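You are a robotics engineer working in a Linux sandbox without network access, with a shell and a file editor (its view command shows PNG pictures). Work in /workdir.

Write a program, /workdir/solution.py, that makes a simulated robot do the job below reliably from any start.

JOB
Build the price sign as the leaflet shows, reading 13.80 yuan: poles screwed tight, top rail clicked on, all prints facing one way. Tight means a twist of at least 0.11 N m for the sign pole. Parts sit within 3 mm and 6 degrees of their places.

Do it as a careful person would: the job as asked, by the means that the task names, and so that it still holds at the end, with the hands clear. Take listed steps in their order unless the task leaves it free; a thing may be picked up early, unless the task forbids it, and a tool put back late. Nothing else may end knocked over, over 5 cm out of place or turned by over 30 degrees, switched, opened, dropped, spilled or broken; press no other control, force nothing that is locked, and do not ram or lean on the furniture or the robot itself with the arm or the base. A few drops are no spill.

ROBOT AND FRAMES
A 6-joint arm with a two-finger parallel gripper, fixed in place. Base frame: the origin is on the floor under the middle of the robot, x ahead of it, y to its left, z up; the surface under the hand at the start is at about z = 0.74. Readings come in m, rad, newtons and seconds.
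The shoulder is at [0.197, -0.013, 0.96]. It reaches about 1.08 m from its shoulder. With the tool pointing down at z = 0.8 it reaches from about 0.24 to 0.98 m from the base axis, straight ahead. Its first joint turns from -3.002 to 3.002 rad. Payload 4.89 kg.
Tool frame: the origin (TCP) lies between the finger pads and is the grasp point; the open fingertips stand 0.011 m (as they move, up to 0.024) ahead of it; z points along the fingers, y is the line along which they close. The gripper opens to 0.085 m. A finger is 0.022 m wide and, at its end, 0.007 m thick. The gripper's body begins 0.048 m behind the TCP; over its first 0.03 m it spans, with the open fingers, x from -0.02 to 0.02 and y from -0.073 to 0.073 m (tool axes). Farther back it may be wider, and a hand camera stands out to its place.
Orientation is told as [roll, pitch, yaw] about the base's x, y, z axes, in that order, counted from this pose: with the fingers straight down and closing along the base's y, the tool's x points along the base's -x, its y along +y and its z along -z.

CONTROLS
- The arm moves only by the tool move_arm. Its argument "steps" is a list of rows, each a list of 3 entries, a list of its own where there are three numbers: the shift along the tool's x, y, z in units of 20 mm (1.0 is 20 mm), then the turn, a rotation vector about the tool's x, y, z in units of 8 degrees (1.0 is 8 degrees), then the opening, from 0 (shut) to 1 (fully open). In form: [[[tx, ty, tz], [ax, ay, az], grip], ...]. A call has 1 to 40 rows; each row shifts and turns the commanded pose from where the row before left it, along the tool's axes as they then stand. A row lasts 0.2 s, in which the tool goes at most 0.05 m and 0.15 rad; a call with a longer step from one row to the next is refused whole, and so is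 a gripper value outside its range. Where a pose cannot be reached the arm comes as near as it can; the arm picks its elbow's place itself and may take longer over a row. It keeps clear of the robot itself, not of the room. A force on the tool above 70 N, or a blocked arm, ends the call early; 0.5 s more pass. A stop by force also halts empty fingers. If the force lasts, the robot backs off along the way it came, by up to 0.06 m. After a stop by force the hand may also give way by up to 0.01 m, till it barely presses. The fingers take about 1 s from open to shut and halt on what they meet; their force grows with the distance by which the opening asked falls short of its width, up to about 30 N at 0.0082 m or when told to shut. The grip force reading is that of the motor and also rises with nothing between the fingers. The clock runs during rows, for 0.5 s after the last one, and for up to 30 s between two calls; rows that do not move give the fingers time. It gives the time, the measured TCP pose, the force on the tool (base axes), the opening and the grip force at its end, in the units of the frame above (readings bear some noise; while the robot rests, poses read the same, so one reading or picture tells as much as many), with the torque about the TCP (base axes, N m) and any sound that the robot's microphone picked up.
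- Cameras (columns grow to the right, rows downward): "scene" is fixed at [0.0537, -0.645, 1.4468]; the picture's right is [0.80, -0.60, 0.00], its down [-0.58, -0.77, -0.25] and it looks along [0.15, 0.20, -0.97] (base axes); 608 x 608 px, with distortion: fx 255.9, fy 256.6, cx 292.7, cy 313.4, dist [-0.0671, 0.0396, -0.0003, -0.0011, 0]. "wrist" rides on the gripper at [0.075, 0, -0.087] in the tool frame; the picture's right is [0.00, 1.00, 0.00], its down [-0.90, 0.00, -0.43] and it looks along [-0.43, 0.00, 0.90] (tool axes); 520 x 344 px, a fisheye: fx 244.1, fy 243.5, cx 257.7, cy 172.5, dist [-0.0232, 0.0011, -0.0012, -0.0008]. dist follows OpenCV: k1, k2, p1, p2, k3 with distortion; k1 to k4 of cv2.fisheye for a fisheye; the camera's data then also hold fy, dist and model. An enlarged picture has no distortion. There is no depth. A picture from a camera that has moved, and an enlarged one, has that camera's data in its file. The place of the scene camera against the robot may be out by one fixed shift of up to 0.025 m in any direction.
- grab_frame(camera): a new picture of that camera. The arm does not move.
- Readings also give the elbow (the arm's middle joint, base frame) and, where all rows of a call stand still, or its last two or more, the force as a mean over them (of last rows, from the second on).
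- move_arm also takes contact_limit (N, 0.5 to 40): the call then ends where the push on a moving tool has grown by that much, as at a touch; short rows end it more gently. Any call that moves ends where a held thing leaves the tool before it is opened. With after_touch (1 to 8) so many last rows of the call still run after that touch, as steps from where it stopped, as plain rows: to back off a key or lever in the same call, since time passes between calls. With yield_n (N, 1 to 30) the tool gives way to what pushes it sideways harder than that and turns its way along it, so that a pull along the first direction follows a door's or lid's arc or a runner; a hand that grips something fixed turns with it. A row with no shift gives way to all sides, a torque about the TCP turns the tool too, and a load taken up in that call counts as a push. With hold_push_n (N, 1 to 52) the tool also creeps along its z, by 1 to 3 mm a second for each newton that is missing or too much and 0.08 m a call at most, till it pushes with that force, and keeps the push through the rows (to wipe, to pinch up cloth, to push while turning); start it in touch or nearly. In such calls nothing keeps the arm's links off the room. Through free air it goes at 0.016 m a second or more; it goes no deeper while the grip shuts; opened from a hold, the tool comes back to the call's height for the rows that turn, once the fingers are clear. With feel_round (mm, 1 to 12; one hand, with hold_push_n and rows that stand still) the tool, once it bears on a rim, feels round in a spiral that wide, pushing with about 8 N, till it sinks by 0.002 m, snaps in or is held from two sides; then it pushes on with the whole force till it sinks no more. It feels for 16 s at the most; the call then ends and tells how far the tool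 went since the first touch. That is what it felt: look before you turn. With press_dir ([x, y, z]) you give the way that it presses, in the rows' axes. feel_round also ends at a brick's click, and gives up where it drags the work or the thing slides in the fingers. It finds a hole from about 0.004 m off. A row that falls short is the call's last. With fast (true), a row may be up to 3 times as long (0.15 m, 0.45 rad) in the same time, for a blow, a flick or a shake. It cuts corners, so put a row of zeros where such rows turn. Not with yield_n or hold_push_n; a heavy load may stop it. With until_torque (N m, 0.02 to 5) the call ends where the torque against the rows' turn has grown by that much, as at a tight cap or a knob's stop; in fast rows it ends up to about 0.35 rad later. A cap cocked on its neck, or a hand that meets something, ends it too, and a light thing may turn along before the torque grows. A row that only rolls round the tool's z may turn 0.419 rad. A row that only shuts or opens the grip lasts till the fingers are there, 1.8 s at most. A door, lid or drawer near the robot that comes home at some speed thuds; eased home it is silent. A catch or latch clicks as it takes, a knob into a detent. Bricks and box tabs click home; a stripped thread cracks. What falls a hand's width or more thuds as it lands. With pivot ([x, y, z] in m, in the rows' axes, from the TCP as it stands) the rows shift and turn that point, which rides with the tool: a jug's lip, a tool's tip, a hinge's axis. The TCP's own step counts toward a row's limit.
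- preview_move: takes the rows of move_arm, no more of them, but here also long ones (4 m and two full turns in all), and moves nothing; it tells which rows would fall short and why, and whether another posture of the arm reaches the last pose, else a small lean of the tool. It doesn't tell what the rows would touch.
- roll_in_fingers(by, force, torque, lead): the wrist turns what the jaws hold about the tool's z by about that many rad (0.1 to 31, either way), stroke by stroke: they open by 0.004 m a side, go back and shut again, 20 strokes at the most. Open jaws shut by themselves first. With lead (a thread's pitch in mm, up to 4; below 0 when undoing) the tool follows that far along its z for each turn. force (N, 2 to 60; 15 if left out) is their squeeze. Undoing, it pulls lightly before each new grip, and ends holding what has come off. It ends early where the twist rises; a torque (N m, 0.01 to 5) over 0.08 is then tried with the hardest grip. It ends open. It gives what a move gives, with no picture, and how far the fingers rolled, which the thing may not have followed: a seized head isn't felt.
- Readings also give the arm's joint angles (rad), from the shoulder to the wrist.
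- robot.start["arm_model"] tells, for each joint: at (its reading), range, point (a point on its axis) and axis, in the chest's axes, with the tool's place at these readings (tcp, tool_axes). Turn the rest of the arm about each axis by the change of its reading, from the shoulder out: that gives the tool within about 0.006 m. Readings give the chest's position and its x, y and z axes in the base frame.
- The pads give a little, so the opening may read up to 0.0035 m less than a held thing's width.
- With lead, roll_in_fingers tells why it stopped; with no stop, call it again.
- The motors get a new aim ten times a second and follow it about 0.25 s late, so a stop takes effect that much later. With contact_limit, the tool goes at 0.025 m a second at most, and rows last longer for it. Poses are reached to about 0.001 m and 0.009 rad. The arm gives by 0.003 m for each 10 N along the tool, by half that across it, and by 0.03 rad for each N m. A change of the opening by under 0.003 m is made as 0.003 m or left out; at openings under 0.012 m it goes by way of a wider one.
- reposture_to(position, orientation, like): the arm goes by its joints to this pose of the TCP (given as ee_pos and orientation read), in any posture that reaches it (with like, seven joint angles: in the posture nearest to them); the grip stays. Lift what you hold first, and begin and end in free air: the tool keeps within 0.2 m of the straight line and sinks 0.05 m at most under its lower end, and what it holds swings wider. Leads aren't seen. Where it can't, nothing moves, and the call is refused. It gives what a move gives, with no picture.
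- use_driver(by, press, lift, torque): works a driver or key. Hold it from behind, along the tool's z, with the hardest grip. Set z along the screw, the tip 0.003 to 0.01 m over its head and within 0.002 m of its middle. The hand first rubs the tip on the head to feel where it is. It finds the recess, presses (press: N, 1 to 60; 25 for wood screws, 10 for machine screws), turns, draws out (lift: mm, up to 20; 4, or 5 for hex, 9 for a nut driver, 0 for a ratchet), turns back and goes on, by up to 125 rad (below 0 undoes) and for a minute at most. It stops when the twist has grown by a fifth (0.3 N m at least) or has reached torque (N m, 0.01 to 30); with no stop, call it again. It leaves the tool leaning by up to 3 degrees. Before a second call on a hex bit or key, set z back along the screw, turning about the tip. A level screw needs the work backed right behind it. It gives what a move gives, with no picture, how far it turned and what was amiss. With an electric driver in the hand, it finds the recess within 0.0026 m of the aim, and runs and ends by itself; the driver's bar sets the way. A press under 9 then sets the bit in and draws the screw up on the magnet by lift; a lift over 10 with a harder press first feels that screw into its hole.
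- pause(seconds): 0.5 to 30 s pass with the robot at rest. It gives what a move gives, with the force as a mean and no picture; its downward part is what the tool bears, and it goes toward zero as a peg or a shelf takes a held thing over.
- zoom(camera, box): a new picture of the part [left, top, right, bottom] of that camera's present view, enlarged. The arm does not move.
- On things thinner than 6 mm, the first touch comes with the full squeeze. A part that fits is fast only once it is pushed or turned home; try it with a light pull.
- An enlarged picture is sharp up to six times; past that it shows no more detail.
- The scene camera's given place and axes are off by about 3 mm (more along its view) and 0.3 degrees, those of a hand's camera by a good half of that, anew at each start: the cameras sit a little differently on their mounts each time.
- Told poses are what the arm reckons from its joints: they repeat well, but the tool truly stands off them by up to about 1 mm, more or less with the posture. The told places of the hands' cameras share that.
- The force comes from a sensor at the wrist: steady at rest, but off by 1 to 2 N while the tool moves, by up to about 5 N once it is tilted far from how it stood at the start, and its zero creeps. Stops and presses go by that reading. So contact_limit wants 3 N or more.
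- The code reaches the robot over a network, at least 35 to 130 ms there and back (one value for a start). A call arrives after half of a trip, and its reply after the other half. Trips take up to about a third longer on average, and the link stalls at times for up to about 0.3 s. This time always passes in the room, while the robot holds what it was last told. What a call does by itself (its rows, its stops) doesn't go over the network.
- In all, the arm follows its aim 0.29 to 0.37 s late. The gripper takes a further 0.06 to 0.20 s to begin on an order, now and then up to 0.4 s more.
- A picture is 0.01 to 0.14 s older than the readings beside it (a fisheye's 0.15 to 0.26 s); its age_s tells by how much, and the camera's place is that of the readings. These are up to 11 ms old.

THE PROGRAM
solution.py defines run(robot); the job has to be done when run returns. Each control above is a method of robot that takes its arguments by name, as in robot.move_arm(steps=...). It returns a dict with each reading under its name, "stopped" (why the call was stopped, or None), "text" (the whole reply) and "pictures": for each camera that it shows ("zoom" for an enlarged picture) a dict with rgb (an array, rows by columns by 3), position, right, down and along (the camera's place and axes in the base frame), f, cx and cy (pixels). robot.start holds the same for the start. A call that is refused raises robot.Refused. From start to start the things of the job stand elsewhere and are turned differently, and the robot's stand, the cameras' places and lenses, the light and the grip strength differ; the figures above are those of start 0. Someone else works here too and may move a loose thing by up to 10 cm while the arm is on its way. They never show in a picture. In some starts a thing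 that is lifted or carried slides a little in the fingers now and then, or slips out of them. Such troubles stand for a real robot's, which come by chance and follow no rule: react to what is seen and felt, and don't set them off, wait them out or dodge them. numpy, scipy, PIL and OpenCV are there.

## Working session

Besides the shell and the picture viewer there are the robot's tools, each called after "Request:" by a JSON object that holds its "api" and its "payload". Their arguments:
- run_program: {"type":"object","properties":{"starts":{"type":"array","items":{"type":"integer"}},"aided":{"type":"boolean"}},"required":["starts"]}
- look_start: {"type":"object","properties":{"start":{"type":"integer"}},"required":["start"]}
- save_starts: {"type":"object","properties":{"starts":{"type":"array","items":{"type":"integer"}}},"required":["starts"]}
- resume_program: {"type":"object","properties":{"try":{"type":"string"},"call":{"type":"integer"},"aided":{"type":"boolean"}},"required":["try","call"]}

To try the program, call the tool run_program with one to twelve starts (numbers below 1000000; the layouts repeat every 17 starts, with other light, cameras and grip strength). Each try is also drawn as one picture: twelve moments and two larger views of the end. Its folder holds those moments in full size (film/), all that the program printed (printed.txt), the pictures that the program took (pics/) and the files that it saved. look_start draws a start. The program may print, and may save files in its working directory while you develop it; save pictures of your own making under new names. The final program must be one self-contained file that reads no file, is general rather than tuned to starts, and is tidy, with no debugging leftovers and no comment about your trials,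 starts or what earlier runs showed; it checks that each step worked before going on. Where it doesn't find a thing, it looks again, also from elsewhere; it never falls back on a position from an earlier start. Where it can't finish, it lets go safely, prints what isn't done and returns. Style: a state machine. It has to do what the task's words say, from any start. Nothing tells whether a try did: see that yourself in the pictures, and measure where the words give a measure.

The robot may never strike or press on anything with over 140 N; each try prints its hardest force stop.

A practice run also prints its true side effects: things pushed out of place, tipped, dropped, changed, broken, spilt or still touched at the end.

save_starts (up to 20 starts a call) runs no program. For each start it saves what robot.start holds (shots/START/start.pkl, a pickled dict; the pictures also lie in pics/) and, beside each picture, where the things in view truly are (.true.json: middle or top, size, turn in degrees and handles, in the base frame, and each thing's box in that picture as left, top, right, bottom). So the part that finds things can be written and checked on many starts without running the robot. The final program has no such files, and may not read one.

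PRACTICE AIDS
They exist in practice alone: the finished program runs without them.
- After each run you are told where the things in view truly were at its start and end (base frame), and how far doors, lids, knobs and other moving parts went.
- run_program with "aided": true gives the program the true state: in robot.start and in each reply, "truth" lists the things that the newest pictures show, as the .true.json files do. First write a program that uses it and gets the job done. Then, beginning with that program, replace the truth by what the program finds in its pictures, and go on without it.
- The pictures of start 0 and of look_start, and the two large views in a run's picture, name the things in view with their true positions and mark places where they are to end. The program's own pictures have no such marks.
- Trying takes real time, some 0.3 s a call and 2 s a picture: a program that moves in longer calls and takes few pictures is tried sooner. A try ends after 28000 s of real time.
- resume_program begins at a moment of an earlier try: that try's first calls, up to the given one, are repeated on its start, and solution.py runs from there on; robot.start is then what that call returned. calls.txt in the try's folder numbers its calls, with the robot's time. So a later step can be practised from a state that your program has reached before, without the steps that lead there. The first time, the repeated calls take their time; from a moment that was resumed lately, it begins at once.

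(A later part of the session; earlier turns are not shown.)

Request:
{"api": "run_program", "payload": {"starts": [112,113,114,115,116,117,118,119,120,121,122,123]}}

```text
start 112: the program ran to its end; ended at 1410 s after 672 calls; force stops 0; side effects: none; picture: runs/041_start112/film.png
truly, at the start (base frame, m): sign base middle [0.363, 0.652, 0.752], turned -84.0 degrees; price frame middle [0.689, 0.709, 0.782], turned 1.0 degrees; yuan tile middle [0.152, 0.554, 0.781], turned -5.0 degrees; number one tile middle [0.078, 0.641, 0.781], turned -5.0 degrees; number three tile middle [-0.01, 0.568, 0.781], turned -5.0 degrees; number eight tile middle [0.024, 0.645, 0.781], turned -5.0 degrees; number zero tile middle [0.098, 0.559, 0.781], turned -5.0 degrees; name card middle [0.672, 0.548, 0.782], turned 0.0 degrees; orange starburst middle [0.802, 0.51, 0.795], turned 0.0 degrees; sign pole middle [0.764, 0.593, 0.751], turned 95.0 degrees; sign pole middle [0.795, 0.446, 0.754], turned -40.0 degrees; top rail middle [0.693, 0.641, 0.755], turned -2.0 degrees; number seven tile middle [0.044, 0.563, 0.781], turned -5.0 degrees; number five tile middle [0.132, 0.636, 0.781], turned -5.0 degrees; tile holder middle [0.075, 0.601, 0.754], turned -5.0 degrees
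truly, at the end (base frame, m): sign base middle [0.363, 0.651, 0.752], turned -84.0 degrees; price frame middle [0.363, 0.652, 0.864], turned -84.0 degrees; yuan tile middle [0.353, 0.738, 0.867], turned -84.0 degrees; number one tile middle [0.358, 0.697, 0.867], turned -84.0 degrees; number three tile middle [0.362, 0.656, 0.867], turned -84.0 degrees; number eight tile middle [0.368, 0.606, 0.867], turned -84.0 degrees; number zero tile middle [0.372, 0.565, 0.867], turned 96.0 degrees; name card middle [0.361, 0.673, 0.939], turned -84.0 degrees; orange starburst middle [0.373, 0.56, 0.952], turned -84.0 degrees; sign pole middle [0.355, 0.721, 0.794], turned -166.0 degrees; sign pole middle [0.37, 0.581, 0.794], turned -88.0 degrees; top rail middle [0.363, 0.652, 0.913], turned -84.0 degrees; number seven tile middle [0.044, 0.563, 0.781], turned -5.0 degrees; number five tile middle [0.13, 0.636, 0.781], turned -5.0 degrees; tile holder middle [0.075, 0.601, 0.754], turned -5.0 degrees
PLACE: the pole has shifted in the fingers
Done: screw on the first pole.
Done: screw on the second pole.
Done: set the frame on the poles.
Done: put in the yuan tile.
Done: put in the 1 tile.
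Done: put in the 3 tile.
Done: put in the 8 tile.
PLACE: the part slipped out of the fingers
Done: put in the 0 tile.
Done: click on the top rail.
Done: put in the name card.
Done: put in the starburst.
The sign is built.

start 113: the program ran to its end; ended at 1263 s after 658 calls; force stops 0; side effects: none; picture: runs/041_start113/film.png
truly, at the start (base frame, m): sign base middle [0.431, 0.58, 0.752], turned 159.0 degrees; price frame middle [0.741, 0.725, 0.782], turned 30.0 degrees; yuan tile middle [0.221, 0.447, 0.781], turned -1.0 degrees; number one tile middle [0.141, 0.528, 0.781], turned -1.0 degrees; number three tile middle [0.059, 0.449, 0.781], turned -1.0 degrees; number eight tile middle [0.087, 0.529, 0.781], turned -1.0 degrees; number zero tile middle [0.167, 0.448, 0.781], turned -1.0 degrees; name card middle [0.665, 0.469, 0.782], turned 5.0 degrees; orange starburst middle [0.798, 0.443, 0.795], turned 5.0 degrees; sign pole middle [0.886, 0.407, 0.751], turned 83.0 degrees; sign pole middle [0.413, 0.444, 0.751], turned 33.0 degrees; top rail middle [0.704, 0.581, 0.751], turned -11.0 degrees; card holder middle [0.707, 0.447, 0.756], turned 5.0 degrees
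truly, at the end (base frame, m): sign base middle [0.431, 0.579, 0.752], turned 159.0 degrees; price frame middle [0.431, 0.58, 0.864], turned -21.0 degrees; yuan tile middle [0.35, 0.61, 0.867], turned -21.0 degrees; number one tile middle [0.388, 0.596, 0.867], turned -21.0 degrees; number three tile middle [0.426, 0.582, 0.867], turned -21.0 degrees; number eight tile middle [0.474, 0.563, 0.867], turned -21.0 degrees; number zero tile middle [0.513, 0.548, 0.867], turned -21.0 degrees; name card middle [0.411, 0.587, 0.939], turned -21.0 degrees; orange starburst middle [0.517, 0.547, 0.952], turned -21.0 degrees; sign pole middle [0.366, 0.604, 0.794], turned -95.0 degrees; sign pole middle [0.496, 0.554, 0.794], turned -126.0 degrees; top rail middle [0.431, 0.58, 0.913], turned -21.0 degrees; number five tile middle [0.195, 0.527, 0.781], turned -1.0 degrees; number seven tile middle [0.113, 0.448, 0.781], turned -1.0 degrees; tile holder middle [0.141, 0.488, 0.754], turned -1.0 degrees
Done: screw on the first pole.
Done: screw on the second pole.
Done: set the frame on the poles.
Done: put in the yuan tile.
Done: put in the 1 tile.
Done: put in the 3 tile.
Done: put in the 8 tile.
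Done: put in the 0 tile.
PLACE: the part slipped out of the fingers
CHECK: the top rail does not sit in its place
Done: click on the top rail.
Done: put in the name card.
TAKE: the part slipped out of the fingers
Done: put in the starburst.
The sign is built.

start 114: the program ran to its end; ended at 1155 s after 556 calls; force stops 0; side effects: none; picture: runs/041_start114/film.png
truly, at the start (base frame, m): sign base middle [0.329, 0.468, 0.752], turned -15.0 degrees; price frame middle [0.801, 0.75, 0.782], turned 159.0 degrees; yuan tile middle [0.266, 0.69, 0.781], turned 9.0 degrees; number one tile middle [0.173, 0.756, 0.781], turned 9.0 degrees; number three tile middle [0.106, 0.664, 0.781], turned 9.0 degrees; number eight tile middle [0.12, 0.747, 0.781], turned 9.0 degrees; number zero tile middle [0.212, 0.681, 0.781], turned 9.0 degrees; name card middle [0.665, 0.521, 0.782], turned 3.0 degrees; orange starburst middle [0.796, 0.491, 0.795], turned 3.0 degrees; sign pole middle [0.501, 0.495, 0.751], turned 141.0 degrees; sign pole middle [0.812, 0.617, 0.751], turned 179.0 degrees; top rail middle [0.615, 0.622, 0.755], turned -20.0 degrees; number seven tile middle [0.159, 0.672, 0.781], turned 9.0 degrees; tile holder middle [0.179, 0.717, 0.754], turned 9.0 degrees; number five tile middle [0.226, 0.764, 0.781], turned 9.0 degrees
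truly, at the end (base frame, m): sign base middle [0.329, 0.468, 0.752], turned -15.0 degrees; price frame middle [0.329, 0.468, 0.864], turned -15.0 degrees; yuan tile middle [0.245, 0.49, 0.867], turned -15.0 degrees; number eight tile middle [0.373, 0.456, 0.867], turned -15.0 degrees; number zero tile middle [0.412, 0.445, 0.867], turned -15.0 degrees; name card middle [0.308, 0.474, 0.939], turned -15.0 degrees; orange starburst middle [0.417, 0.444, 0.952], turned -15.0 degrees; sign pole middle [0.262, 0.486, 0.794], turned 128.0 degrees; sign pole middle [0.397, 0.45, 0.794], turned -148.0 degrees; top rail middle [0.329, 0.468, 0.913], turned -15.0 degrees; leaflet middle [0.45, 0.94, 0.873], turned -1.0 degrees; card holder middle [0.706, 0.498, 0.756], turned 3.0 degrees; number five tile middle [0.226, 0.764, 0.781], turned 9.0 degrees
TAKE: the pole is no longer where it was
Done: screw on the first pole.
Done: screw on the second pole.
FIND: the arm was stopped on its way
Done: set the frame on the poles.
Done: put in the yuan tile.
Done: put in the 1 tile.
Done: put in the 3 tile.
Done: put in the 8 tile.
Done: put in the 0 tile.
Done: click on the top rail.
Done: put in the name card.
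Done: put in the starburst.
The sign is built.

start 115: the program ran to its end; ended at 1199 s after 591 calls; force stops 0; side effects: none; picture: runs/041_start115/film.png
truly, at the start (base frame, m): sign base middle [0.38, 0.654, 0.752], turned -34.0 degrees; price frame middle [0.648, 0.712, 0.782], turned -170.0 degrees; yuan tile middle [0.18, 0.616, 0.781], turned 3.0 degrees; number one tile middle [0.095, 0.692, 0.781], turned 3.0 degrees; number three tile middle [0.019, 0.608, 0.781], turned 3.0 degrees; number eight tile middle [0.041, 0.689, 0.781], turned 3.0 degrees; number zero tile middle [0.126, 0.613, 0.781], turned 3.0 degrees; name card middle [0.667, 0.511, 0.782], turned -8.0 degrees; orange starburst middle [0.79, 0.456, 0.795], turned -8.0 degrees; sign pole middle [0.829, 0.508, 0.763], turned 105.0 degrees; sign pole middle [0.487, 0.407, 0.751], turned -41.0 degrees; top rail middle [0.704, 0.588, 0.755], turned -3.0 degrees; number seven tile middle [0.073, 0.61, 0.781], turned 3.0 degrees; number five tile middle [0.149, 0.695, 0.781], turned 3.0 degrees; tile holder middle [0.097, 0.652, 0.754], turned 3.0 degrees
truly, at the end (base frame, m): sign base middle [0.38, 0.655, 0.752], turned -35.0 degrees; price frame middle [0.38, 0.655, 0.864], turned -35.0 degrees; yuan tile middle [0.308, 0.705, 0.867], turned -35.0 degrees; number one tile middle [0.342, 0.682, 0.867], turned -35.0 degrees; number three tile middle [0.376, 0.658, 0.867], turned -35.0 degrees; number eight tile middle [0.417, 0.629, 0.867], turned -35.0 degrees; number zero tile middle [0.452, 0.606, 0.867], turned -35.0 degrees; name card middle [0.363, 0.668, 0.939], turned -35.0 degrees; orange starburst middle [0.456, 0.603, 0.952], turned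 -34.0 degrees; sign pole middle [0.323, 0.695, 0.794], turned -89.0 degrees; sign pole middle [0.438, 0.615, 0.794], turned 163.0 degrees; top rail middle [0.38, 0.655, 0.913], turned -35.0 degrees; number seven tile middle [0.073, 0.61, 0.781], turned 3.0 degrees; number five tile middle [0.149, 0.695, 0.781], turned 3.0 degrees; tile holder middle [0.097, 0.652, 0.754], turned 3.0 degrees
SURVEY: the pole is not to be seen
TAKE: the pole is no longer where it was
Done: screw on the first pole.
Done: screw on the second pole.
Done: set the frame on the poles.
Done: put in the yuan tile.
Done: put in the 1 tile.
Done: put in the 3 tile.
Done: put in the 8 tile.
Done: put in the 0 tile.
Done: click on the top rail.
Done: put in the name card.
Done: put in the starburst.
The sign is built.

start 116: the program ran to its end; ended at 1311 s after 630 calls; force stops 0; side effects: none; picture: runs/041_start116/film.png
truly, at the start (base frame, m): sign base middle [0.375, 0.58, 0.752], turned 83.0 degrees; price frame middle [0.604, 0.792, 0.782], turned -174.0 degrees; yuan tile middle [0.138, 0.549, 0.781], turned -17.0 degrees; number one tile middle [0.085, 0.649, 0.781], turned -17.0 degrees; number three tile middle [-0.016, 0.597, 0.781], turned -17.0 degrees; number eight tile middle [0.033, 0.665, 0.781], turned -17.0 degrees; number zero tile middle [0.087, 0.565, 0.781], turned -17.0 degrees; name card middle [0.662, 0.556, 0.782], turned 17.0 degrees; orange starburst middle [0.797, 0.558, 0.795], turned 17.0 degrees; sign pole middle [0.353, 0.723, 0.754], turned 101.0 degrees; sign pole middle [0.492, 0.516, 0.751], turned 63.0 degrees; top rail middle [0.639, 0.699, 0.751], turned -163.0 degrees; number seven tile middle [0.035, 0.581, 0.781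], turned -17.0 degrees; tile holder middle [0.073, 0.611, 0.754], turned -17.0 degrees; number five tile middle [0.136, 0.633, 0.781], turned -17.0 degrees
truly, at the end (base frame, m): sign base middle [0.375, 0.58, 0.752], turned 83.0 degrees; price frame middle [0.375, 0.581, 0.864], turned -97.0 degrees; yuan tile middle [0.386, 0.667, 0.867], turned -97.0 degrees; number one tile middle [0.381, 0.626, 0.867], turned -97.0 degrees; number three tile middle [0.375, 0.586, 0.867], turned -97.0 degrees; number eight tile middle [0.37, 0.535, 0.867], turned -97.0 degrees; number zero tile middle [0.364, 0.494, 0.867], turned -97.0 degrees; name card middle [0.378, 0.603, 0.939], turned -97.0 degrees; orange starburst middle [0.364, 0.49, 0.952], turned -97.0 degrees; sign pole middle [0.367, 0.511, 0.794], turned 23.0 degrees; sign pole middle [0.383, 0.65, 0.794], turned -116.0 degrees; top rail middle [0.375, 0.581, 0.913], turned -97.0 degrees; number seven tile middle [0.035, 0.581, 0.781], turned -17.0 degrees; number five tile middle [0.136, 0.633, 0.781], turned -17.0 degrees; tile holder middle [0.073, 0.611, 0.754], turned -17.0 degrees
Done: screw on the first pole.
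Done: screw on the second pole.
Done: set the frame on the poles.
Done: put in the yuan tile.
Done: put in the 1 tile.
Done: put in the 3 tile.
Done: put in the 8 tile.
Done: put in the 0 tile.
PLACE: the part slipped out of the fingers
Done: click on the top rail.
Done: put in the name card.
Done: put in the starburst.
The sign is built.

start 117: the program ran to its end; ended at 1455 s after 679 calls; force stops 0; side effects: none; picture: runs/041_start117/film.png
truly, at the start (base frame, m): sign base middle [0.493, 0.586, 0.752], turned 77.0 degrees; price frame middle [0.777, 0.772, 0.782], turned 100.0 degrees; yuan tile middle [0.272, 0.654, 0.781], turned 32.0 degrees; number one tile middle [0.161, 0.679, 0.781], turned 32.0 degrees; number three tile middle [0.134, 0.569, 0.781], turned 32.0 degrees; number eight tile middle [0.115, 0.651, 0.781], turned 32.0 degrees; number zero tile middle [0.226, 0.625, 0.781], turned 32.0 degrees; name card middle [0.733, 0.54, 0.782], turned 3.0 degrees; orange starburst middle [0.865, 0.511, 0.795], turned 3.0 degrees; sign pole middle [0.624, 0.572, 0.751], turned 97.0 degrees; sign pole middle [0.628, 0.732, 0.751], turned 34.0 degrees; top rail middle [0.61, 0.392, 0.751], turned 166.0 degrees; number seven tile middle [0.18, 0.597, 0.781], turned 32.0 degrees; tile holder middle [0.182, 0.646, 0.754], turned 32.0 degrees
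truly, at the end (base frame, m): sign base middle [0.493, 0.586, 0.752], turned 77.0 degrees; price frame middle [0.494, 0.586, 0.864], turned -103.0 degrees; yuan tile middle [0.513, 0.671, 0.867], turned -103.0 degrees; number one tile middle [0.504, 0.63, 0.867], turned -103.0 degrees; number three tile middle [0.494, 0.591, 0.867], turned -103.0 degrees; number eight tile middle [0.483, 0.541, 0.867], turned -103.0 degrees; number zero tile middle [0.474, 0.502, 0.867], turned -103.0 degrees; name card middle [0.499, 0.608, 0.939], turned -103.0 degrees; orange starburst middle [0.473, 0.497, 0.952], turned -103.0 degrees; sign pole middle [0.477, 0.518, 0.794], turned -112.0 degrees; sign pole middle [0.509, 0.654, 0.794], turned -105.0 degrees; top rail middle [0.494, 0.586, 0.913], turned -103.0 degrees; number seven tile middle [0.18, 0.597, 0.781], turned 32.0 degrees; tile holder middle [0.181, 0.646, 0.754], turned 31.0 degrees; number five tile middle [0.207, 0.708, 0.781], turned 31.0 degrees
Done: screw on the first pole.
Done: screw on the second pole.
Done: set the frame on the poles.
Done: put in the yuan tile.
Done: put in the 1 tile.
Done: put in the 3 tile.
Done: put in the 8 tile.
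CHECK: the tile does not sit in its place
Done: put in the 0 tile.
TAKE: the top rail is no longer where it was
Done: click on the top rail.
Done: put in the name card.
Done: put in the starburst.
The sign is built.

start 118: the program ran to its end; ended at 1000 s after 495 calls; force stops 0; side effects: none; picture: runs/041_start118/film.png
truly, at the start (base frame, m): sign base middle [0.501, 0.495, 0.752], turned 153.0 degrees; price frame middle [0.819, 0.296, 0.782], turned -20.0 degrees; yuan tile middle [0.288, 0.553, 0.781], turned -45.0 degrees; number one tile middle [0.287, 0.667, 0.781], turned -45.0 degrees; number three tile middle [0.173, 0.668, 0.781], turned -45.0 degrees; number eight tile middle [0.249, 0.705, 0.781], turned -45.0 degrees; number zero tile middle [0.25, 0.591, 0.781], turned -45.0 degrees; name card middle [0.573, 0.21, 0.782], turned -54.0 degrees; orange starburst middle [0.619, 0.083, 0.795], turned -54.0 degrees; sign pole middle [0.704, 0.09, 0.751], turned 179.0 degrees; sign pole middle [0.37, 0.362, 0.751], turned -154.0 degrees; top rail middle [0.662, 0.226, 0.755], turned -53.0 degrees; number five tile middle [0.325, 0.629, 0.781], turned -45.0 degrees; number seven tile middle [0.211, 0.629, 0.781], turned -45.0 degrees; card holder middle [0.576, 0.163, 0.756], turned -54.0 degrees; tile holder middle [0.259, 0.639, 0.754], turned -45.0 degrees
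truly, at the end (base frame, m): sign base middle [0.501, 0.495, 0.752], turned 153.0 degrees; price frame middle [0.5, 0.495, 0.864], turned -27.0 degrees; yuan tile middle [0.422, 0.534, 0.867], turned -27.0 degrees; number one tile middle [0.459, 0.516, 0.867], turned -27.0 degrees; number three tile middle [0.496, 0.498, 0.867], turned -27.0 degrees; number eight tile middle [0.541, 0.475, 0.867], turned -27.0 degrees; number zero tile middle [0.577, 0.456, 0.867], turned -27.0 degrees; name card middle [0.481, 0.505, 0.939], turned -27.0 degrees; orange starburst middle [0.583, 0.454, 0.952], turned -27.0 degrees; sign pole middle [0.438, 0.527, 0.794], turned -55.0 degrees; sign pole middle [0.563, 0.464, 0.794], turned -26.0 degrees; top rail middle [0.5, 0.495, 0.913], turned -27.0 degrees; card holder middle [0.576, 0.163, 0.756], turned -54.0 degrees
Done: screw on the first pole.
Done: screw on the second pole.
Done: set the frame on the poles.
Done: put in the yuan tile.
Done: put in the 1 tile.
Done: put in the 3 tile.
Done: put in the 8 tile.
Done: put in the 0 tile.
Done: click on the top rail.
Done: put in the name card.
Done: put in the starburst.
The sign is built.

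start 119: the program ran to its end; ended at 1175 s after 591 calls; force stops 0; side effects: none; picture: runs/041_start119/film.png
truly, at the start (base frame, m): sign base middle [0.225, -0.522, 0.752], turned -162.0 degrees; price frame middle [-0.05, -0.689, 0.782], turned 57.0 degrees; yuan tile middle [0.485, -0.478, 0.781], turned -135.0 degrees; number one tile middle [0.599, -0.477, 0.781], turned -135.0 degrees; number three tile middle [0.598, -0.363, 0.781], turned -135.0 degrees; number eight tile middle [0.636, -0.438, 0.781], turned -135.0 degrees; number zero tile middle [0.523, -0.44, 0.781], turned -135.0 degrees; name card middle [0.108, -0.737, 0.782], turned -140.0 degrees; orange starburst middle [-0.016, -0.792, 0.795], turned -140.0 degrees; sign pole middle [0.116, -0.877, 0.751], turned 57.0 degrees; sign pole middle [0.294, -0.703, 0.751], turned 79.0 degrees; top rail middle [0.124, -0.803, 0.755], turned -135.0 degrees; number seven tile middle [0.56, -0.401, 0.781], turned -135.0 degrees; tile holder middle [0.57, -0.449, 0.754], turned -135.0 degrees; number five tile middle [0.561, -0.515, 0.781], turned -135.0 degrees
truly, at the end (base frame, m): sign base middle [0.225, -0.522, 0.752], turned -162.0 degrees; price frame middle [0.225, -0.523, 0.864], turned -162.0 degrees; yuan tile middle [0.308, -0.496, 0.867], turned -162.0 degrees; number one tile middle [0.27, -0.508, 0.867], turned -162.0 degrees; number three tile middle [0.231, -0.521, 0.867], turned -162.0 degrees; number eight tile middle [0.181, -0.536, 0.867], turned -162.0 degrees; number zero tile middle [0.143, -0.549, 0.867], turned -162.0 degrees; name card middle [0.246, -0.516, 0.939], turned -163.0 degrees; orange starburst middle [0.138, -0.55,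 0.952], turned -162.0 degrees; sign pole middle [0.292, -0.501, 0.794], turned -62.0 degrees; sign pole middle [0.158, -0.543, 0.794], turned -61.0 degrees; top rail middle [0.225, -0.523, 0.913], turned -162.0 degrees; number seven tile middle [0.56, -0.401, 0.781], turned -135.0 degrees; number five tile middle [0.561, -0.515, 0.781], turned -135.0 degrees; tile holder middle [0.57, -0.449, 0.754], turned -135.0 degrees
Done: screw on the first pole.
Done: screw on the second pole.
Done: set the frame on the poles.
Done: put in the yuan tile.
Done: put in the 1 tile.
Done: put in the 3 tile.
Done: put in the 8 tile.
Done: put in the 0 tile.
Done: click on the top rail.
Done: put in the name card.
PLACE: the starburst has shifted in the fingers
Done: put in the starburst.
The sign is built.

start 120: the program ran to its end; ended at 1011 s after 466 calls; force stops 0; side effects: none; picture: runs/041_start120/film.png
truly, at the start (base frame, m): sign base middle [0.421, 0.765, 0.752], turned 157.0 degrees; price frame middle [0.791, 0.723, 0.782], turned -12.0 degrees; yuan tile middle [0.233, 0.65, 0.781], turned 23.0 degrees; number one tile middle [0.127, 0.692, 0.781], turned 23.0 degrees; number three tile middle [0.084, 0.587, 0.781], turned 23.0 degrees; number eight tile middle [0.077, 0.671, 0.781], turned 23.0 degrees; number zero tile middle [0.183, 0.629, 0.781], turned 23.0 degrees; name card middle [0.64, 0.625, 0.782], turned 0.0 degrees; orange starburst middle [0.77, 0.588, 0.795], turned 0.0 degrees; sign pole middle [0.368, 0.587, 0.751], turned 120.0 degrees; sign pole middle [0.533, 0.689, 0.757], turned -27.0 degrees; top rail middle [0.623, 0.499, 0.751], turned 168.0 degrees; number seven tile middle [0.133, 0.608, 0.781],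 turned 23.0 degrees; number five tile middle [0.177, 0.713, 0.781], turned 23.0 degrees; tile holder middle [0.142, 0.656, 0.754], turned 23.0 degrees; card holder middle [0.68, 0.6, 0.756], turned 0.0 degrees
truly, at the end (base frame, m): sign base middle [0.42, 0.764, 0.752], turned 157.0 degrees; price frame middle [0.421, 0.765, 0.864], turned -23.0 degrees; yuan tile middle [0.233, 0.65, 0.781], turned 23.0 degrees; number one tile middle [0.127, 0.692, 0.781], turned 23.0 degrees; number three tile middle [0.084, 0.587, 0.781], turned 23.0 degrees; number eight tile middle [0.077, 0.671, 0.781], turned 23.0 degrees; number zero tile middle [0.183, 0.629, 0.781], turned 23.0 degrees; name card middle [0.64, 0.625, 0.782], turned 0.0 degrees; orange starburst middle [0.77, 0.588, 0.795], turned 0.0 degrees; sign pole middle [0.485, 0.737, 0.794], turned -133.0 degrees; sign pole middle [0.356, 0.792, 0.794], turned 125.0 degrees; top rail middle [0.623, 0.499, 0.751], turned 168.0 degrees; number five tile middle [0.177, 0.713, 0.781], turned 23.0 degrees; number seven tile middle [0.133, 0.608, 0.781], turned 23.0 degrees; tile holder middle [0.142, 0.656, 0.754], turned 23.0 degrees
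TAKE: the pole is no longer where it was
Done: screw on the first pole.
Done: screw on the second pole.
Done: set the frame on the poles.
FIND: no tile reads Y
FIND: no tile reads Y
FIND: no tile reads Y
FIND: no tile reads Y
FIND: no tile reads Y
FIND: no tile reads Y
FIND: no tile reads Y
FIND: no tile reads Y
FIND: no tile reads Y
FIND: no tile reads Y
FIND: no tile reads Y
FIND: no tile reads Y
FIND: no tile reads Y
Not done: put in the yuan tile; put in the 1 tile; put in the 3 tile; put in the 8 tile; put in the 0 tile; click on the top rail; put in the name card; put in the starburst.

start 121: the program ran to its end; ended at 1270 s after 627 calls; force stops 0; side effects: none; picture: runs/041_start121/film.png
truly, at the start (base frame, m): sign base middle [0.465, 0.454, 0.752], turned -9.0 degrees; price frame middle [0.839, 0.735, 0.782], turned -144.0 degrees; yuan tile middle [0.337, 0.601, 0.781], turned -1.0 degrees; number one tile middle [0.258, 0.683, 0.781], turned -1.0 degrees; number three tile middle [0.175, 0.605, 0.781], turned -1.0 degrees; number eight tile middle [0.204, 0.685, 0.781], turned -1.0 degrees; number zero tile middle [0.283, 0.603, 0.781], turned -1.0 degrees; name card middle [0.74, 0.525, 0.782], turned 0.0 degrees; orange starburst middle [0.87, 0.488, 0.795], turned 0.0 degrees; sign pole middle [0.731, 0.409, 0.751], turned -32.0 degrees; sign pole middle [0.674, 0.728, 0.751], turned -114.0 degrees; top rail middle [0.558, 0.63, 0.751], turned 4.0 degrees; number seven tile middle [0.229, 0.604, 0.781], turned -1.0 degrees; tile holder middle [0.257, 0.644, 0.754], turned -1.0 degrees; number five tile middle [0.312, 0.682, 0.781], turned -1.0 degrees
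truly, at the end (base frame, m): sign base middle [0.464, 0.454, 0.752], turned -9.0 degrees; price frame middle [0.464, 0.454, 0.864], turned -9.0 degrees; yuan tile middle [0.378, 0.467, 0.867], turned -9.0 degrees; number one tile middle [0.418, 0.461, 0.867], turned -9.0 degrees; number three tile middle [0.459, 0.454, 0.867], turned -9.0 degrees; number eight tile middle [0.509, 0.446, 0.867], turned -9.0 degrees; name card middle [0.442, 0.457, 0.939], turned -9.0 degrees; orange starburst middle [0.554, 0.44, 0.952], turned -9.0 degrees; sign pole middle [0.395, 0.465, 0.794], turned 20.0 degrees; sign pole middle [0.533, 0.443, 0.794], turned -157.0 degrees; top rail middle [0.464, 0.454, 0.913], turned -9.0 degrees; number seven tile middle [0.229, 0.604, 0.781], turned -1.0 degrees
Done: screw on the first pole.
TAKE: the pole is no longer where it was
Done: screw on the second pole.
Done: set the frame on the poles.
Done: put in the yuan tile.
Done: put in the 1 tile.
Done: put in the 3 tile.
Done: put in the 8 tile.
Done: put in the 0 tile.
Done: click on the top rail.
Done: put in the name card.
Done: put in the starburst.
The sign is built.

start 122: the program ran to its end; ended at 1347 s after 651 calls; force stops 0; side effects: none; picture: runs/041_start122/film.png
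truly, at the start (base frame, m): sign base middle [0.4, 0.655, 0.752], turned 74.0 degrees; price frame middle [0.69, 0.823, 0.782], turned -175.0 degrees; yuan tile middle [0.226, 0.729, 0.781], turned -1.0 degrees; number one tile middle [0.147, 0.811, 0.781], turned -1.0 degrees; number three tile middle [0.064, 0.733, 0.781], turned -1.0 degrees; number eight tile middle [0.093, 0.812, 0.781], turned -1.0 degrees; number zero tile middle [0.172, 0.73, 0.781], turned -1.0 degrees; name card middle [0.748, 0.593, 0.782], turned -19.0 degrees; orange starburst middle [0.858, 0.515, 0.795], turned -19.0 degrees; sign pole middle [0.571, 0.481, 0.751], turned -78.0 degrees; sign pole middle [0.779, 0.474, 0.751], turned 133.0 degrees; top rail middle [0.637, 0.69, 0.751], turned 7.0 degrees; number seven tile middle [0.118, 0.731, 0.781], turned -1.0 degrees; tile holder middle [0.146, 0.771, 0.754], turned -1.0 degrees
truly, at the end (base frame, m): sign base middle [0.4, 0.658, 0.752], turned 74.0 degrees; price frame middle [0.4, 0.657, 0.864], turned -106.0 degrees; yuan tile middle [0.425, 0.74, 0.867], turned -106.0 degrees; number one tile middle [0.413, 0.702, 0.867], turned -107.0 degrees; number three tile middle [0.402, 0.662, 0.867], turned -106.0 degrees; number eight tile middle [0.388, 0.614, 0.867], turned -106.0 degrees; number zero tile middle [0.376, 0.574, 0.867], turned -106.0 degrees; name card middle [0.405, 0.679, 0.939], turned -106.0 degrees; orange starburst middle [0.374, 0.569, 0.952], turned -106.0 degrees; sign pole middle [0.38, 0.591, 0.794], turned -129.0 degrees; sign pole middle [0.42, 0.725, 0.794], turned -165.0 degrees; top rail middle [0.4, 0.657, 0.913], turned -106.0 degrees; number seven tile middle [0.118, 0.731, 0.781],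 turned -1.0 degrees; tile holder middle [0.146, 0.771, 0.754], turned -1.0 degrees; number five tile middle [0.201, 0.81, 0.781], turned -1.0 degrees
Done: screw on the first pole.
TAKE: the pole is no longer where it was
TAKE: the pole is no longer where it was
Done: screw on the second pole.
Done: set the frame on the poles.
Done: put in the yuan tile.
Done: put in the 1 tile.
Done: put in the 3 tile.
Done: put in the 8 tile.
Done: put in the 0 tile.
PLACE: the top rail has shifted in the fingers
Done: click on the top rail.
Done: put in the name card.
PLACE: the starburst has shifted in the fingers
Done: put in the starburst.
The sign is built.

start 123: the program ran to its end; ended at 1280 s after 609 calls; force stops 0; side effects: none; picture: runs/041_start123/film.png
truly, at the start (base frame, m): sign base middle [0.511, 0.467, 0.752], turned -58.0 degrees; price frame middle [0.795, 0.711, 0.782], turned -6.0 degrees; yuan tile middle [0.321, 0.453, 0.781], turned 6.0 degrees; number one tile middle [0.232, 0.524, 0.781], turned 6.0 degrees; number three tile middle [0.159, 0.436, 0.781], turned 6.0 degrees; number eight tile middle [0.178, 0.518, 0.781], turned 6.0 degrees; number zero tile middle [0.267, 0.447, 0.781], turned 6.0 degrees; name card middle [0.724, 0.472, 0.782], turned 11.0 degrees; orange starburst middle [0.859, 0.461, 0.795], turned 11.0 degrees; sign pole middle [0.537, 0.711, 0.751], turned 41.0 degrees; sign pole middle [0.56, 0.632, 0.751], turned 9.0 degrees; top rail middle [0.814, 0.597, 0.751], turned 170.0 degrees; card holder middle [0.768, 0.455, 0.756], turned 11.0 degrees; number seven tile middle [0.213, 0.441, 0.781], turned 6.0 degrees; number five tile middle [0.285, 0.529, 0.781], turned 6.0 degrees
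truly, at the end (base frame, m): sign base middle [0.511, 0.467, 0.752], turned -58.0 degrees; price frame middle [0.511, 0.468, 0.864], turned -58.0 degrees; yuan tile middle [0.464, 0.542, 0.867], turned -58.0 degrees; number one tile middle [0.487, 0.506, 0.867], turned -58.0 degrees; number three tile middle [0.509, 0.472, 0.867], turned -58.0 degrees; number eight tile middle [0.535, 0.429, 0.867], turned -58.0 degrees; number zero tile middle [0.557, 0.393, 0.867], turned -58.0 degrees; name card middle [0.499, 0.486, 0.939], turned -58.0 degrees; orange starburst middle [0.56, 0.39, 0.952], turned -58.0 degrees; sign pole middle [0.474, 0.527, 0.794], turned -109.0 degrees; sign pole middle [0.548, 0.408, 0.794], turned -33.0 degrees; top rail middle [0.511, 0.468, 0.913], turned -58.0 degrees; number five tile middle [0.286, 0.529, 0.781], turned 6.0 degrees; number seven tile middle [0.213, 0.441, 0.781], turned 6.0 degrees; tile holder middle [0.236, 0.484, 0.754], turned 6.0 degrees
Done: screw on the first pole.
Done: screw on the second pole.
Done: set the frame on the poles.
Done: put in the yuan tile.
Done: put in the 1 tile.
Done: put in the 3 tile.
Done: put in the 8 tile.
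Done: put in the 0 tile.
Done: click on the top rail.
Done: put in the name card.
Done: put in the starburst.
The sign is built.
```

```bash
cd /workdir; ls runs/041_start120 runs/041_start120/pics | head -100; cat src/i_scene.py src/h_zzprints.py
```

```text
runs/041_start120:
calls.txt
film
film.png
pics
printed.txt
solution.py

runs/041_start120/pics:
000_scene.json
000_scene.png
000_wrist.json
000_wrist.png
004_wrist.json
004_wrist.png
008_wrist.json
008_wrist.png
012_wrist.json
012_wrist.png
016_zoom.json
016_zoom.png
021_zoom.json
021_zoom.png
026_zoom.json
026_zoom.png
030_zoom.json
030_zoom.png
035_zoom.json
035_zoom.png
040_zoom.json
040_zoom.png
044_zoom.json
044_zoom.png
050_zoom.json
050_zoom.png
054_zoom.json
054_zoom.png
058_zoom.json
058_zoom.png
063_zoom.json
063_zoom.png
068_zoom.json
068_zoom.png
073_zoom.json
073_zoom.png
077_zoom.json
077_zoom.png
084_zoom.json
084_zoom.png
088_zoom.json
088_zoom.png
093_zoom.json
093_zoom.png
097_zoom.json
097_zoom.png
102_zoom.json
102_zoom.png
108_zoom.json
108_zoom.png
115_zoom.json
115_zoom.png
121_zoom.json
121_zoom.png
131_zoom.json
131_zoom.png
135_zoom.json
135_zoom.png
141_zoom.json
141_zoom.png
151_zoom.json
151_zoom.png
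162_zoom.json
162_zoom.png
174_zoom.json
174_zoom.png
178_zoom.json
178_zoom.png
182_zoom.json
182_zoom.png
187_zoom.json
187_zoom.png
192_zoom.json
192_zoom.png
202_zoom.json
202_zoom.png
212_zoom.json
212_zoom.png
224_zoom.json
224_zoom.png
228_zoom.json
228_zoom.png
232_zoom.json
232_zoom.png
236_zoom.json
236_zoom.png
242_zoom.json
242_zoom.png
248_zoom.json
248_zoom.png
253_zoom.json


# ---------------------------------------------------------------- the things on the table

class Part(Thing):
    """A named thing: on is the part that carries it, home its place in a holder, legend what is printed on it.

    It is absent while it is in the hand or has to be searched for.
    """

    def __init__(self, name, shape, T, on=None):
        super().__init__(shape, T)
        self.name, self.on = name, on
        self.home, self.legend, self.absent = None, None, False

    @property
    def corners(self):
        return apply(self.T, self.shape.corners)

    def rides(self, other):
        return self.on is not None and (self.on is other or self.on.rides(other))


class Place:
    """Where a part is set down: a pose in the axes of a carrier, or in the base frame if there is none.

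    The part meets the place's rim at entry (mm) above it, and is in once it has sunk to within rest (mm) of it.
    """

    def __init__(self, carrier, offset, entry=0.0, rest=4.0):
        self.carrier, self.offset, self.entry, self.rest = carrier, offset, entry * MM, rest * MM

    @property
    def T(self):
        return self.offset if self.carrier is None else self.carrier.T @ self.offset

    def at(self, T):
        """The same place, for the part at another pose."""
        return Place(self.carrier, self.offset @ inv(self.T) @ T, self.entry / MM, self.rest / MM)


def at(*mm):
    return pose(None, np.multiply(mm, MM))


def trusted(fit):
    return fit.count >= 15 and (fit.share > (0.62 if fit.shape is POLE else 0.55) or fit.firm > 0.6)


def fit_part(part, guess, views, others, shift=5.0, angle=8.0, reach=6.0):
    """Fit a part from a guess that may be off by so many mm and degrees. Plates are known to lie level."""
    tilt = 0.2 if part.shape in (BASE, STAND, TILE_HOLDER, CARD_HOLDER) else angle
    give = np.array([shift * MM, shift * MM, 0.6 * shift * MM, tilt * DEG, tilt * DEG, angle * DEG])
    return Fit(part.shape, guess, views, give, pose(None, apply(guess, part.shape.middle)), others, reach * MM)


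def fit_seated(part, views, others):
    """Fit a part that has not left its place on a carrier. The card and the starburst may lean about their feet."""
    if part.shape not in (CARD, STAR):
        return fit_part(part, part.T, views, others, 0.5, 0.5, 2)
    foot = pose(None, (*part.middle[:2], part.corners[:, 2].min() + 6 * MM))
    return Fit(part.shape, part.T, views, np.repeat((0.5 * MM, 4 * DEG), 3), foot, others)


def fit_either_way(part, guess, views, others):
    """The best fit of a part that may lie end for end, judged view by view so that their disagreement does not count."""

    def worth(fit):
        alone = [fit_part(part, fit.T, [view], others, 1.5, 1, 3) for view in views]
        return sum(f.merit + f.firm for f in [fit] + alone)

    fits = [fit_part(part, T, views, others) for T in [guess] + rivals(part.shape, guess)]
    return max(fits, key=worth) if len(fits) > 1 else fits[0]


def lowest(shape, T):
    """How far a shape's lowest point is above the table."""
    return float(apply(T, shape.hulls[0])[:, 2].min() - TABLE)


def grounded(shape, T, eye):
    """A pose that was seen from an eye, laid true on the table if it nearly is."""
    up, middle = T[2, :3], apply(T, shape.middle)
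    R = T[:3, :3] @ turn(np.cross(unit(np.where(np.abs(up) < 3 * DEG, 0, up)), up))
    U, ray = pose(R, middle - R @ shape.middle), eye - middle
    return shifted(U, -lowest(shape, U) * ray / ray[2]) if lowest(shape, U) < 4 * MM else T


class Scene:
    """Where everything stands, kept up to date by looking."""

    def __init__(self, arm):
        self.arm, self.eyes = arm, Eyes(arm)
        self.parts, self.table = [], None
        self.inside = np.array([arm.kin.origin, arm.pose[:3, 3]])

    def named(self, name):
        return next(part for part in self.parts if part.name == name)

    def others(self, *but):
        return [part for part in self.parts if part not in but and not part.absent]

    def built_in(self, part):
        """Whether a part both stands on a carrier and carries others."""
        return part.on is not None and any(other.on is part for other in self.parts)

    def obstacles(self, *but):
        return Obstacles(self.arm.kin, self.others(*but), self.table.walls)

    def shift(self, part, T):
        """Note a part's new pose; what it carries goes along."""
        for other in self.parts:
            if other.rides(part):
                other.T = T @ inv(part.T) @ other.T
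        part.T = T

    def go(self, postures, obstacles=None):
        """Go to the first of the postures to which there is a clear way. False if there is none."""
        arm, obstacles, barred = self.arm, obstacles or self.obstacles(), []
        fresh = (q for q in postures if all(np.abs(q - other)[:4].max() > 0.03 * len(barred) for other in barred))
        for q in itertools.islice(fresh, 20):
            for way in itertools.islice(obstacles.routes(arm.joints, q, max(arm.gap, arm.opening), arm.load), 25):
                legs = arm.blocked(way)
                if not any(leg[0] for leg in legs):
                    arm.travel(way)
                    return True
                if legs[-1][1]:
                    break
            barred.append(q)
        return False

    def bare_spots(self, room, near):
        """Points of the table within easy reach, those with the room asked and close to near first."""
        tree = self.obstacles().tree
        spots = [p for p in self.table.lattice(0.04) if 0.4 < np.linalg.norm((p - self.arm.kin.origin)[:2]) < 0.82]
        return sorted(spots, key=lambda p: 0.1 * np.linalg.norm(p - near) - min(tree.query(p)[0], self.table.depth(p), room))

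    # ---- the first look round

    def glance(self):
        """Rise, and see roughly where the table is."""
        arm, views = self.arm, []
        arm.line(shifted(arm.aim, (TABLE + 0.46 - arm.aim[2, 3]) * EZ), 0.04)
        q = arm.joints
        for roll in sorted((-60 * DEG, 0, 60 * DEG), key=lambda a: abs(a - q[5])):
            arm.travel([np.append(q[:5], roll)])
            views.append(self.eyes.wide())
        self.table = Table(views, self.inside)
        return views

    def overview(self, pitch=0.37, lean=0.0):
        """Pictures of the whole table, from above everything that may stand on it."""
        high = Obstacles(self.arm.kin, [], self.table.walls + [(-EZ, -TABLE - 0.28)])
        ways, views = self.obstacles() if self.parts else high, []
        for centre in self.table.lattice(pitch):
            patch = centre + box_corners((-0.1, -0.1, 0), (0.1, 0.1, 0))
            if self.go(self.eyes.stances(high, patch, 0.52, lean * DEG), ways):
                views.append(self.eyes.close(centre, 0.29))
        return views

    def discover(self, views):
        """Find all the things in pictures of the table, roughly."""
        self.parts, found = [], []
        for name, shape in INVENTORY:
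            guesses = Evidence(views, shape.colour, found, self.table).search(shape, *self.table.extent)
            part, kit = Part(name, shape, np.eye(4)), KITS.get(shape, ())
            if shape is LEAFLET:
                guesses = guesses[:1]
            elif kit:
                tones = {s.colour: Evidence(views, s.colour, found, self.table) for _, s, _, _ in kit}
                guesses = [(U, (filled + np.mean([np.divide(*tones[s.colour].overlap(s, U @ at(*p)))
                                                  for _, s, p, _ in kit])) / 2)
                           for T, filled in guesses for U in (T, flipped(shape, T, EZ))]
            else:
                fits = [(fit_part(part, U, views, found), filled) for T, filled in guesses if filled > 0.15
                        for U in [T] + rivals(shape, T)]
                guesses = [(fit.T, 0.6 * fit.merit + 0.1 * filled) for fit, filled in fits if fit.count > 20]
            part.T, score = max(guesses, key=lambda guess: guess[1], default=(None, 0))
            if score < 0.3:
                raise Trouble(f"the {name} is not to be seen")
            found.append(part)
            for name, s, p, depth in kit:
                found.append(Part(name, s, part.T @ at(*p), part))
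                found[-1].home = Place(part, at(*p), depth, 6)
        self.parts = found

    def calibrate(self, views):
        """Correct the camera's place by pictures of the fingers, then the things' places by the views once more."""
        arm = self.arm
        for spot in self.bare_spots(0.2, arm.aim[:3, 3])[:24:8]:
            if self.go(self.eyes.stances(self.obstacles(), spot[None], 0.2, 25 * DEG)):
                pictures = []
                for gap in (arm.WIDEST, 0.045, 0.012):
                    arm.grip(gap)
                    tip, half = finger_tip(gap), gap / 2 + 0.007
                    pads = box_corners((-0.011, -half, tip - 0.038), (0.011, half, tip))
                    pictures.append(self.eyes.close(apply(arm.aim, pads), 0.005))
                if calibrate(pictures) > 0.6:
                    break
                self.eyes.camera.fix = np.eye(4)
        for part in self.parts:
            if part.on is None and part.shape is not LEAFLET:
                fit = fit_part(part, part.T, views, self.others(part))
                if trusted(fit):
                    self.shift(part, fit.T)

    # ---- finding one part

    def look(self, parts, leans, margin):
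        """Pictures of some parts, one for each lean; the first is taken from the printed side of the last part."""
        pts, obstacles, views = np.vstack([part.corners for part in parts]), self.obstacles(), []
        centre, last = (pts.min(0) + pts.max(0)) / 2, parts[-1]
        size = np.linalg.norm(pts - centre, axis=1).max() + margin
        printed = last.shape in (TILE, CARD, STAR) and abs(last.T[2, 1]) < 0.7 and not last.absent
        for lean in leans:
            side = heading(-last.T[:3, 1]) if printed and not views else None
            aims = np.vstack([last.corners, 2 * centre - last.corners[:1], 2 * centre - last.corners[-1:]])
            for extra in (0, 0.1, 0.25):
                stances = self.eyes.stances(obstacles, aims, 0.17 + 0.9 * size + extra, lean * DEG, views, parts, side)
                if self.go(stances, obstacles):
                    views.append(self.eyes.close(pts, margin))
                    break
            else:
                raise Trouble(f"the {last.name} cannot be looked at")
        return views

    def guesses(self, part, views, lo, hi, loose):
        """Poses at which the views show something like the part, turned as little as may be from its last one."""
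        others = [other for other in self.others(part) if not other.rides(part)]
        found = Evidence(views, part.shape.colour, others, self.table, -3).search(part.shape, lo, hi, loose)
        return [min(lookalikes(part.shape, T), key=lambda U: apart(U, part.T)[1]) for T, filled in found if filled > 0.2]

    def settle(self, part, views):
        """True, with its pose made exact, if the views show the part near where it was believed."""
        others, shape = self.others(part), part.shape
        if part.on is None:
            fit = fit_either_way(part, part.T, views, others)
        else:
            seated, fit = fit_seated(part, views, others), fit_part(part, part.T, views, others)
            if fit.merit + fit.firm < seated.merit + seated.firm + (0.35 if shape in (TILE, CARD) else 0.12):
                fit = seated
        if fit.share < 0.7:
            poses = self.guesses(part, views, part.corners.min(0) - 0.03, part.corners.max(0) + 0.03, shape in MOVED)
            fits = [fit_either_way(part, T, views, others) for T in poses[:3]]
            fits += [fit_part(part, part.T @ at(x, 0, 6), views, others, reach=9) for x in (-6, 0, 6) if part.on is not None]
            if self.built_in(part):
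                fits = [f for f in fits if apart(f.T, part.T)[1] < math.pi / 2]
            fit = max([fit] + fits, key=lambda f: f.merit + 0.5 * f.firm + 0.15 * (f is fit))
        T, thickness = fit.T, (shape.high - shape.low).min()
        taken = any(other.shape is shape and misplaced(shape, other.T, T)[0] < 0.8 * thickness for other in others)
        if not trusted(fit) or taken:
            return False
        if shape in (TILE, CARD):
            legend, T = read(shape, T, views, others)
            if legend and part.legend not in (None, legend):
                return False
            part.legend = part.legend or legend
        if part.on is None and shape in MOVED:
            T = grounded(shape, T, np.mean([view.pose[:3, 3] for view in views], 0))
        self.shift(part, T)
        return True

    def measure(self, part):
        """Look at a part and its carrier from two sides. Gives those of them that are not where they were believed."""
        parts = [part] if part.on is None else [part.on, part]
        views = self.look(parts, (45, 20), 0.02)
        for thing in parts:
            if not self.settle(thing, views):
                return thing
        for tile in self.parts:
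            if tile.shape is TILE and tile.on is parts[0] and tile.legend is None:
                tile.legend, tile.T = read(TILE, tile.T, views, self.others(tile))
        return None

    def locate(self, part):
        """Make a part's pose exact; if it is not where it was believed, look farther and farther round."""
        if not part.absent:
            missing = self.measure(part)
            if missing not in (None, part):
                self.locate(missing)
                missing = self.measure(part)
            if missing is None:
                return
            if self.built_in(part):
                self.locate(part.on)
                self.measure(part)
                return
        last, part.on = part.T, None
        for attempt in range(3):
            self.shift(part, last)
            part.absent = True
            if attempt == 0:
                views, (lo, hi) = self.look([part], (15, 35, 35), 0.13), part.middle + np.array([[-0.25], [0.25]])
            else:
                views, (lo, hi) = self.overview(0.37, 25 * (attempt - 1)), self.table.extent
            for T in self.guesses(part, views, lo, hi, part.shape in MOVED)[:3]:
                self.shift(part, T)
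                part.absent = False
                if self.measure(part) is None:
                    return
        self.shift(part, last)
        part.absent = True
        raise Trouble(f"the {part.name} was not found")


# ---------------------------------------------------------------- reading prints

SEGMENTS = {"a": (-6, 46, 6, 46), "b": (8.5, 44, 8.5, 31), "c": (8.5, 27, 8.5, 14), "d": (-6, 12, 6, 12),
            "e": (-8.5, 27, -8.5, 14), "f": (-8.5, 44, -8.5, 31), "g": (-6, 29, 6, 29), "i": (0, 44, 0, 14),
            "j": (0, 29, 0, 14), "k": (-7.5, 44, 0, 31), "l": (7.5, 44, 0, 31), "m": (-6, 21.5, 6, 21.5)}
GLYPHS = {"0": "abcdef", "1": "i", "2": "abdeg", "3": "abcdg", "4": "bcfg", "5": "acdfg", "6": "acdefg", "7": "abc",
          "8": "abcdefg", "9": "abcdfg", "Y": "gjklm"}


@functools.lru_cache(maxsize=None)
def prints_of(shape):
    """Points on the front face, and how dark each print makes them."""
    x, z = np.meshgrid(np.arange(-14, 15.0), np.arange(5, 54.0)) if shape is TILE else \
        np.meshgrid(np.arange(-76, 77.0, 2), np.arange(4, 57.0, 2))

    def stroke(x0, z0, x1, z1, width):
        s = np.clip(((x - x0) * (x1 - x0) + (z - z0) * (z1 - z0)) / ((x1 - x0) ** 2 + (z1 - z0) ** 2), 0, 1)
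        return rise(np.hypot(x - x0 - s * (x1 - x0), z - z0 - s * (z1 - z0)), width / 2 + 1.5, width / 2 - 1.5)

    if shape is TILE:
        prints = {glyph: 0.75 * np.max([stroke(*SEGMENTS[k], 5.5) for k in keys], 0) for glyph, keys in GLYPHS.items()}
    else:
        prints = {"name": 0.6 * (x < -39) * (z > 13) + 0.25 * (np.abs(x - 20) < 47) * (np.abs(z - 36) < 17)}
    return np.stack([x * MM, np.full(x.shape, shape.low[1]), z * MM], -1), prints


def ink(shape, T, views, others):
    """How dark the front face is at a pose, point by point, and how well each point was seen."""
    pts = apply(T, prints_of(shape)[0])
    total, weight = 0, np.zeros(pts.shape[:2])
    for view in views:
        eye, uv = view.pose[:3, 3], view.project(pts)
        facing = -T[:3, 1] @ unit(eye - pts.mean((0, 1)))
        if facing > 0.25:
            screens = list(others) + view.hand + view.load
            seen = view.within(uv) & ~hidden(eye, pts.reshape(-1, 3), screens, MM).reshape(weight.shape)
            seen = cv2.erode(seen.astype(np.uint8), np.ones((3, 3), np.uint8))
            seen[seen.mean(1) < 0.7] = 0
            green = view.colours(uv)[..., 1]
            paper = np.percentile(green * seen, 92, axis=1, keepdims=True)
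            total = total + facing ** 2 * seen * np.clip(1 - green / (paper + 1), 0, 1)
            weight += facing ** 2 * seen
    return total / np.maximum(weight, 1e-6), np.minimum(1, weight / 0.3)


def read(shape, T, views, others):
    """What is printed on a part (None if the views do not tell), and its pose with the print upright and in front."""
    poses = lookalikes(shape, T)
    faces = [ink(shape, U, views, others) for U in poses]
    found = []
    for k in range(4):
        (front, seen), (back, behind) = faces[k], faces[k ^ 3]
        for name, expected in prints_of(shape)[1].items():
            misfit = np.mean(seen * (front - expected) ** 2) + np.mean(behind * back ** 2)
            found.append(((misfit + 0.002) * (2 if k else 1), name, k))
    misfit, name, k = min(found)
    clear = faces[k][1].mean() > 0.3 and all(misfit < 0.75 * f[0] for f in found if f[1] != name and f[2] == k)
    return name if clear else None, poses[k]
```

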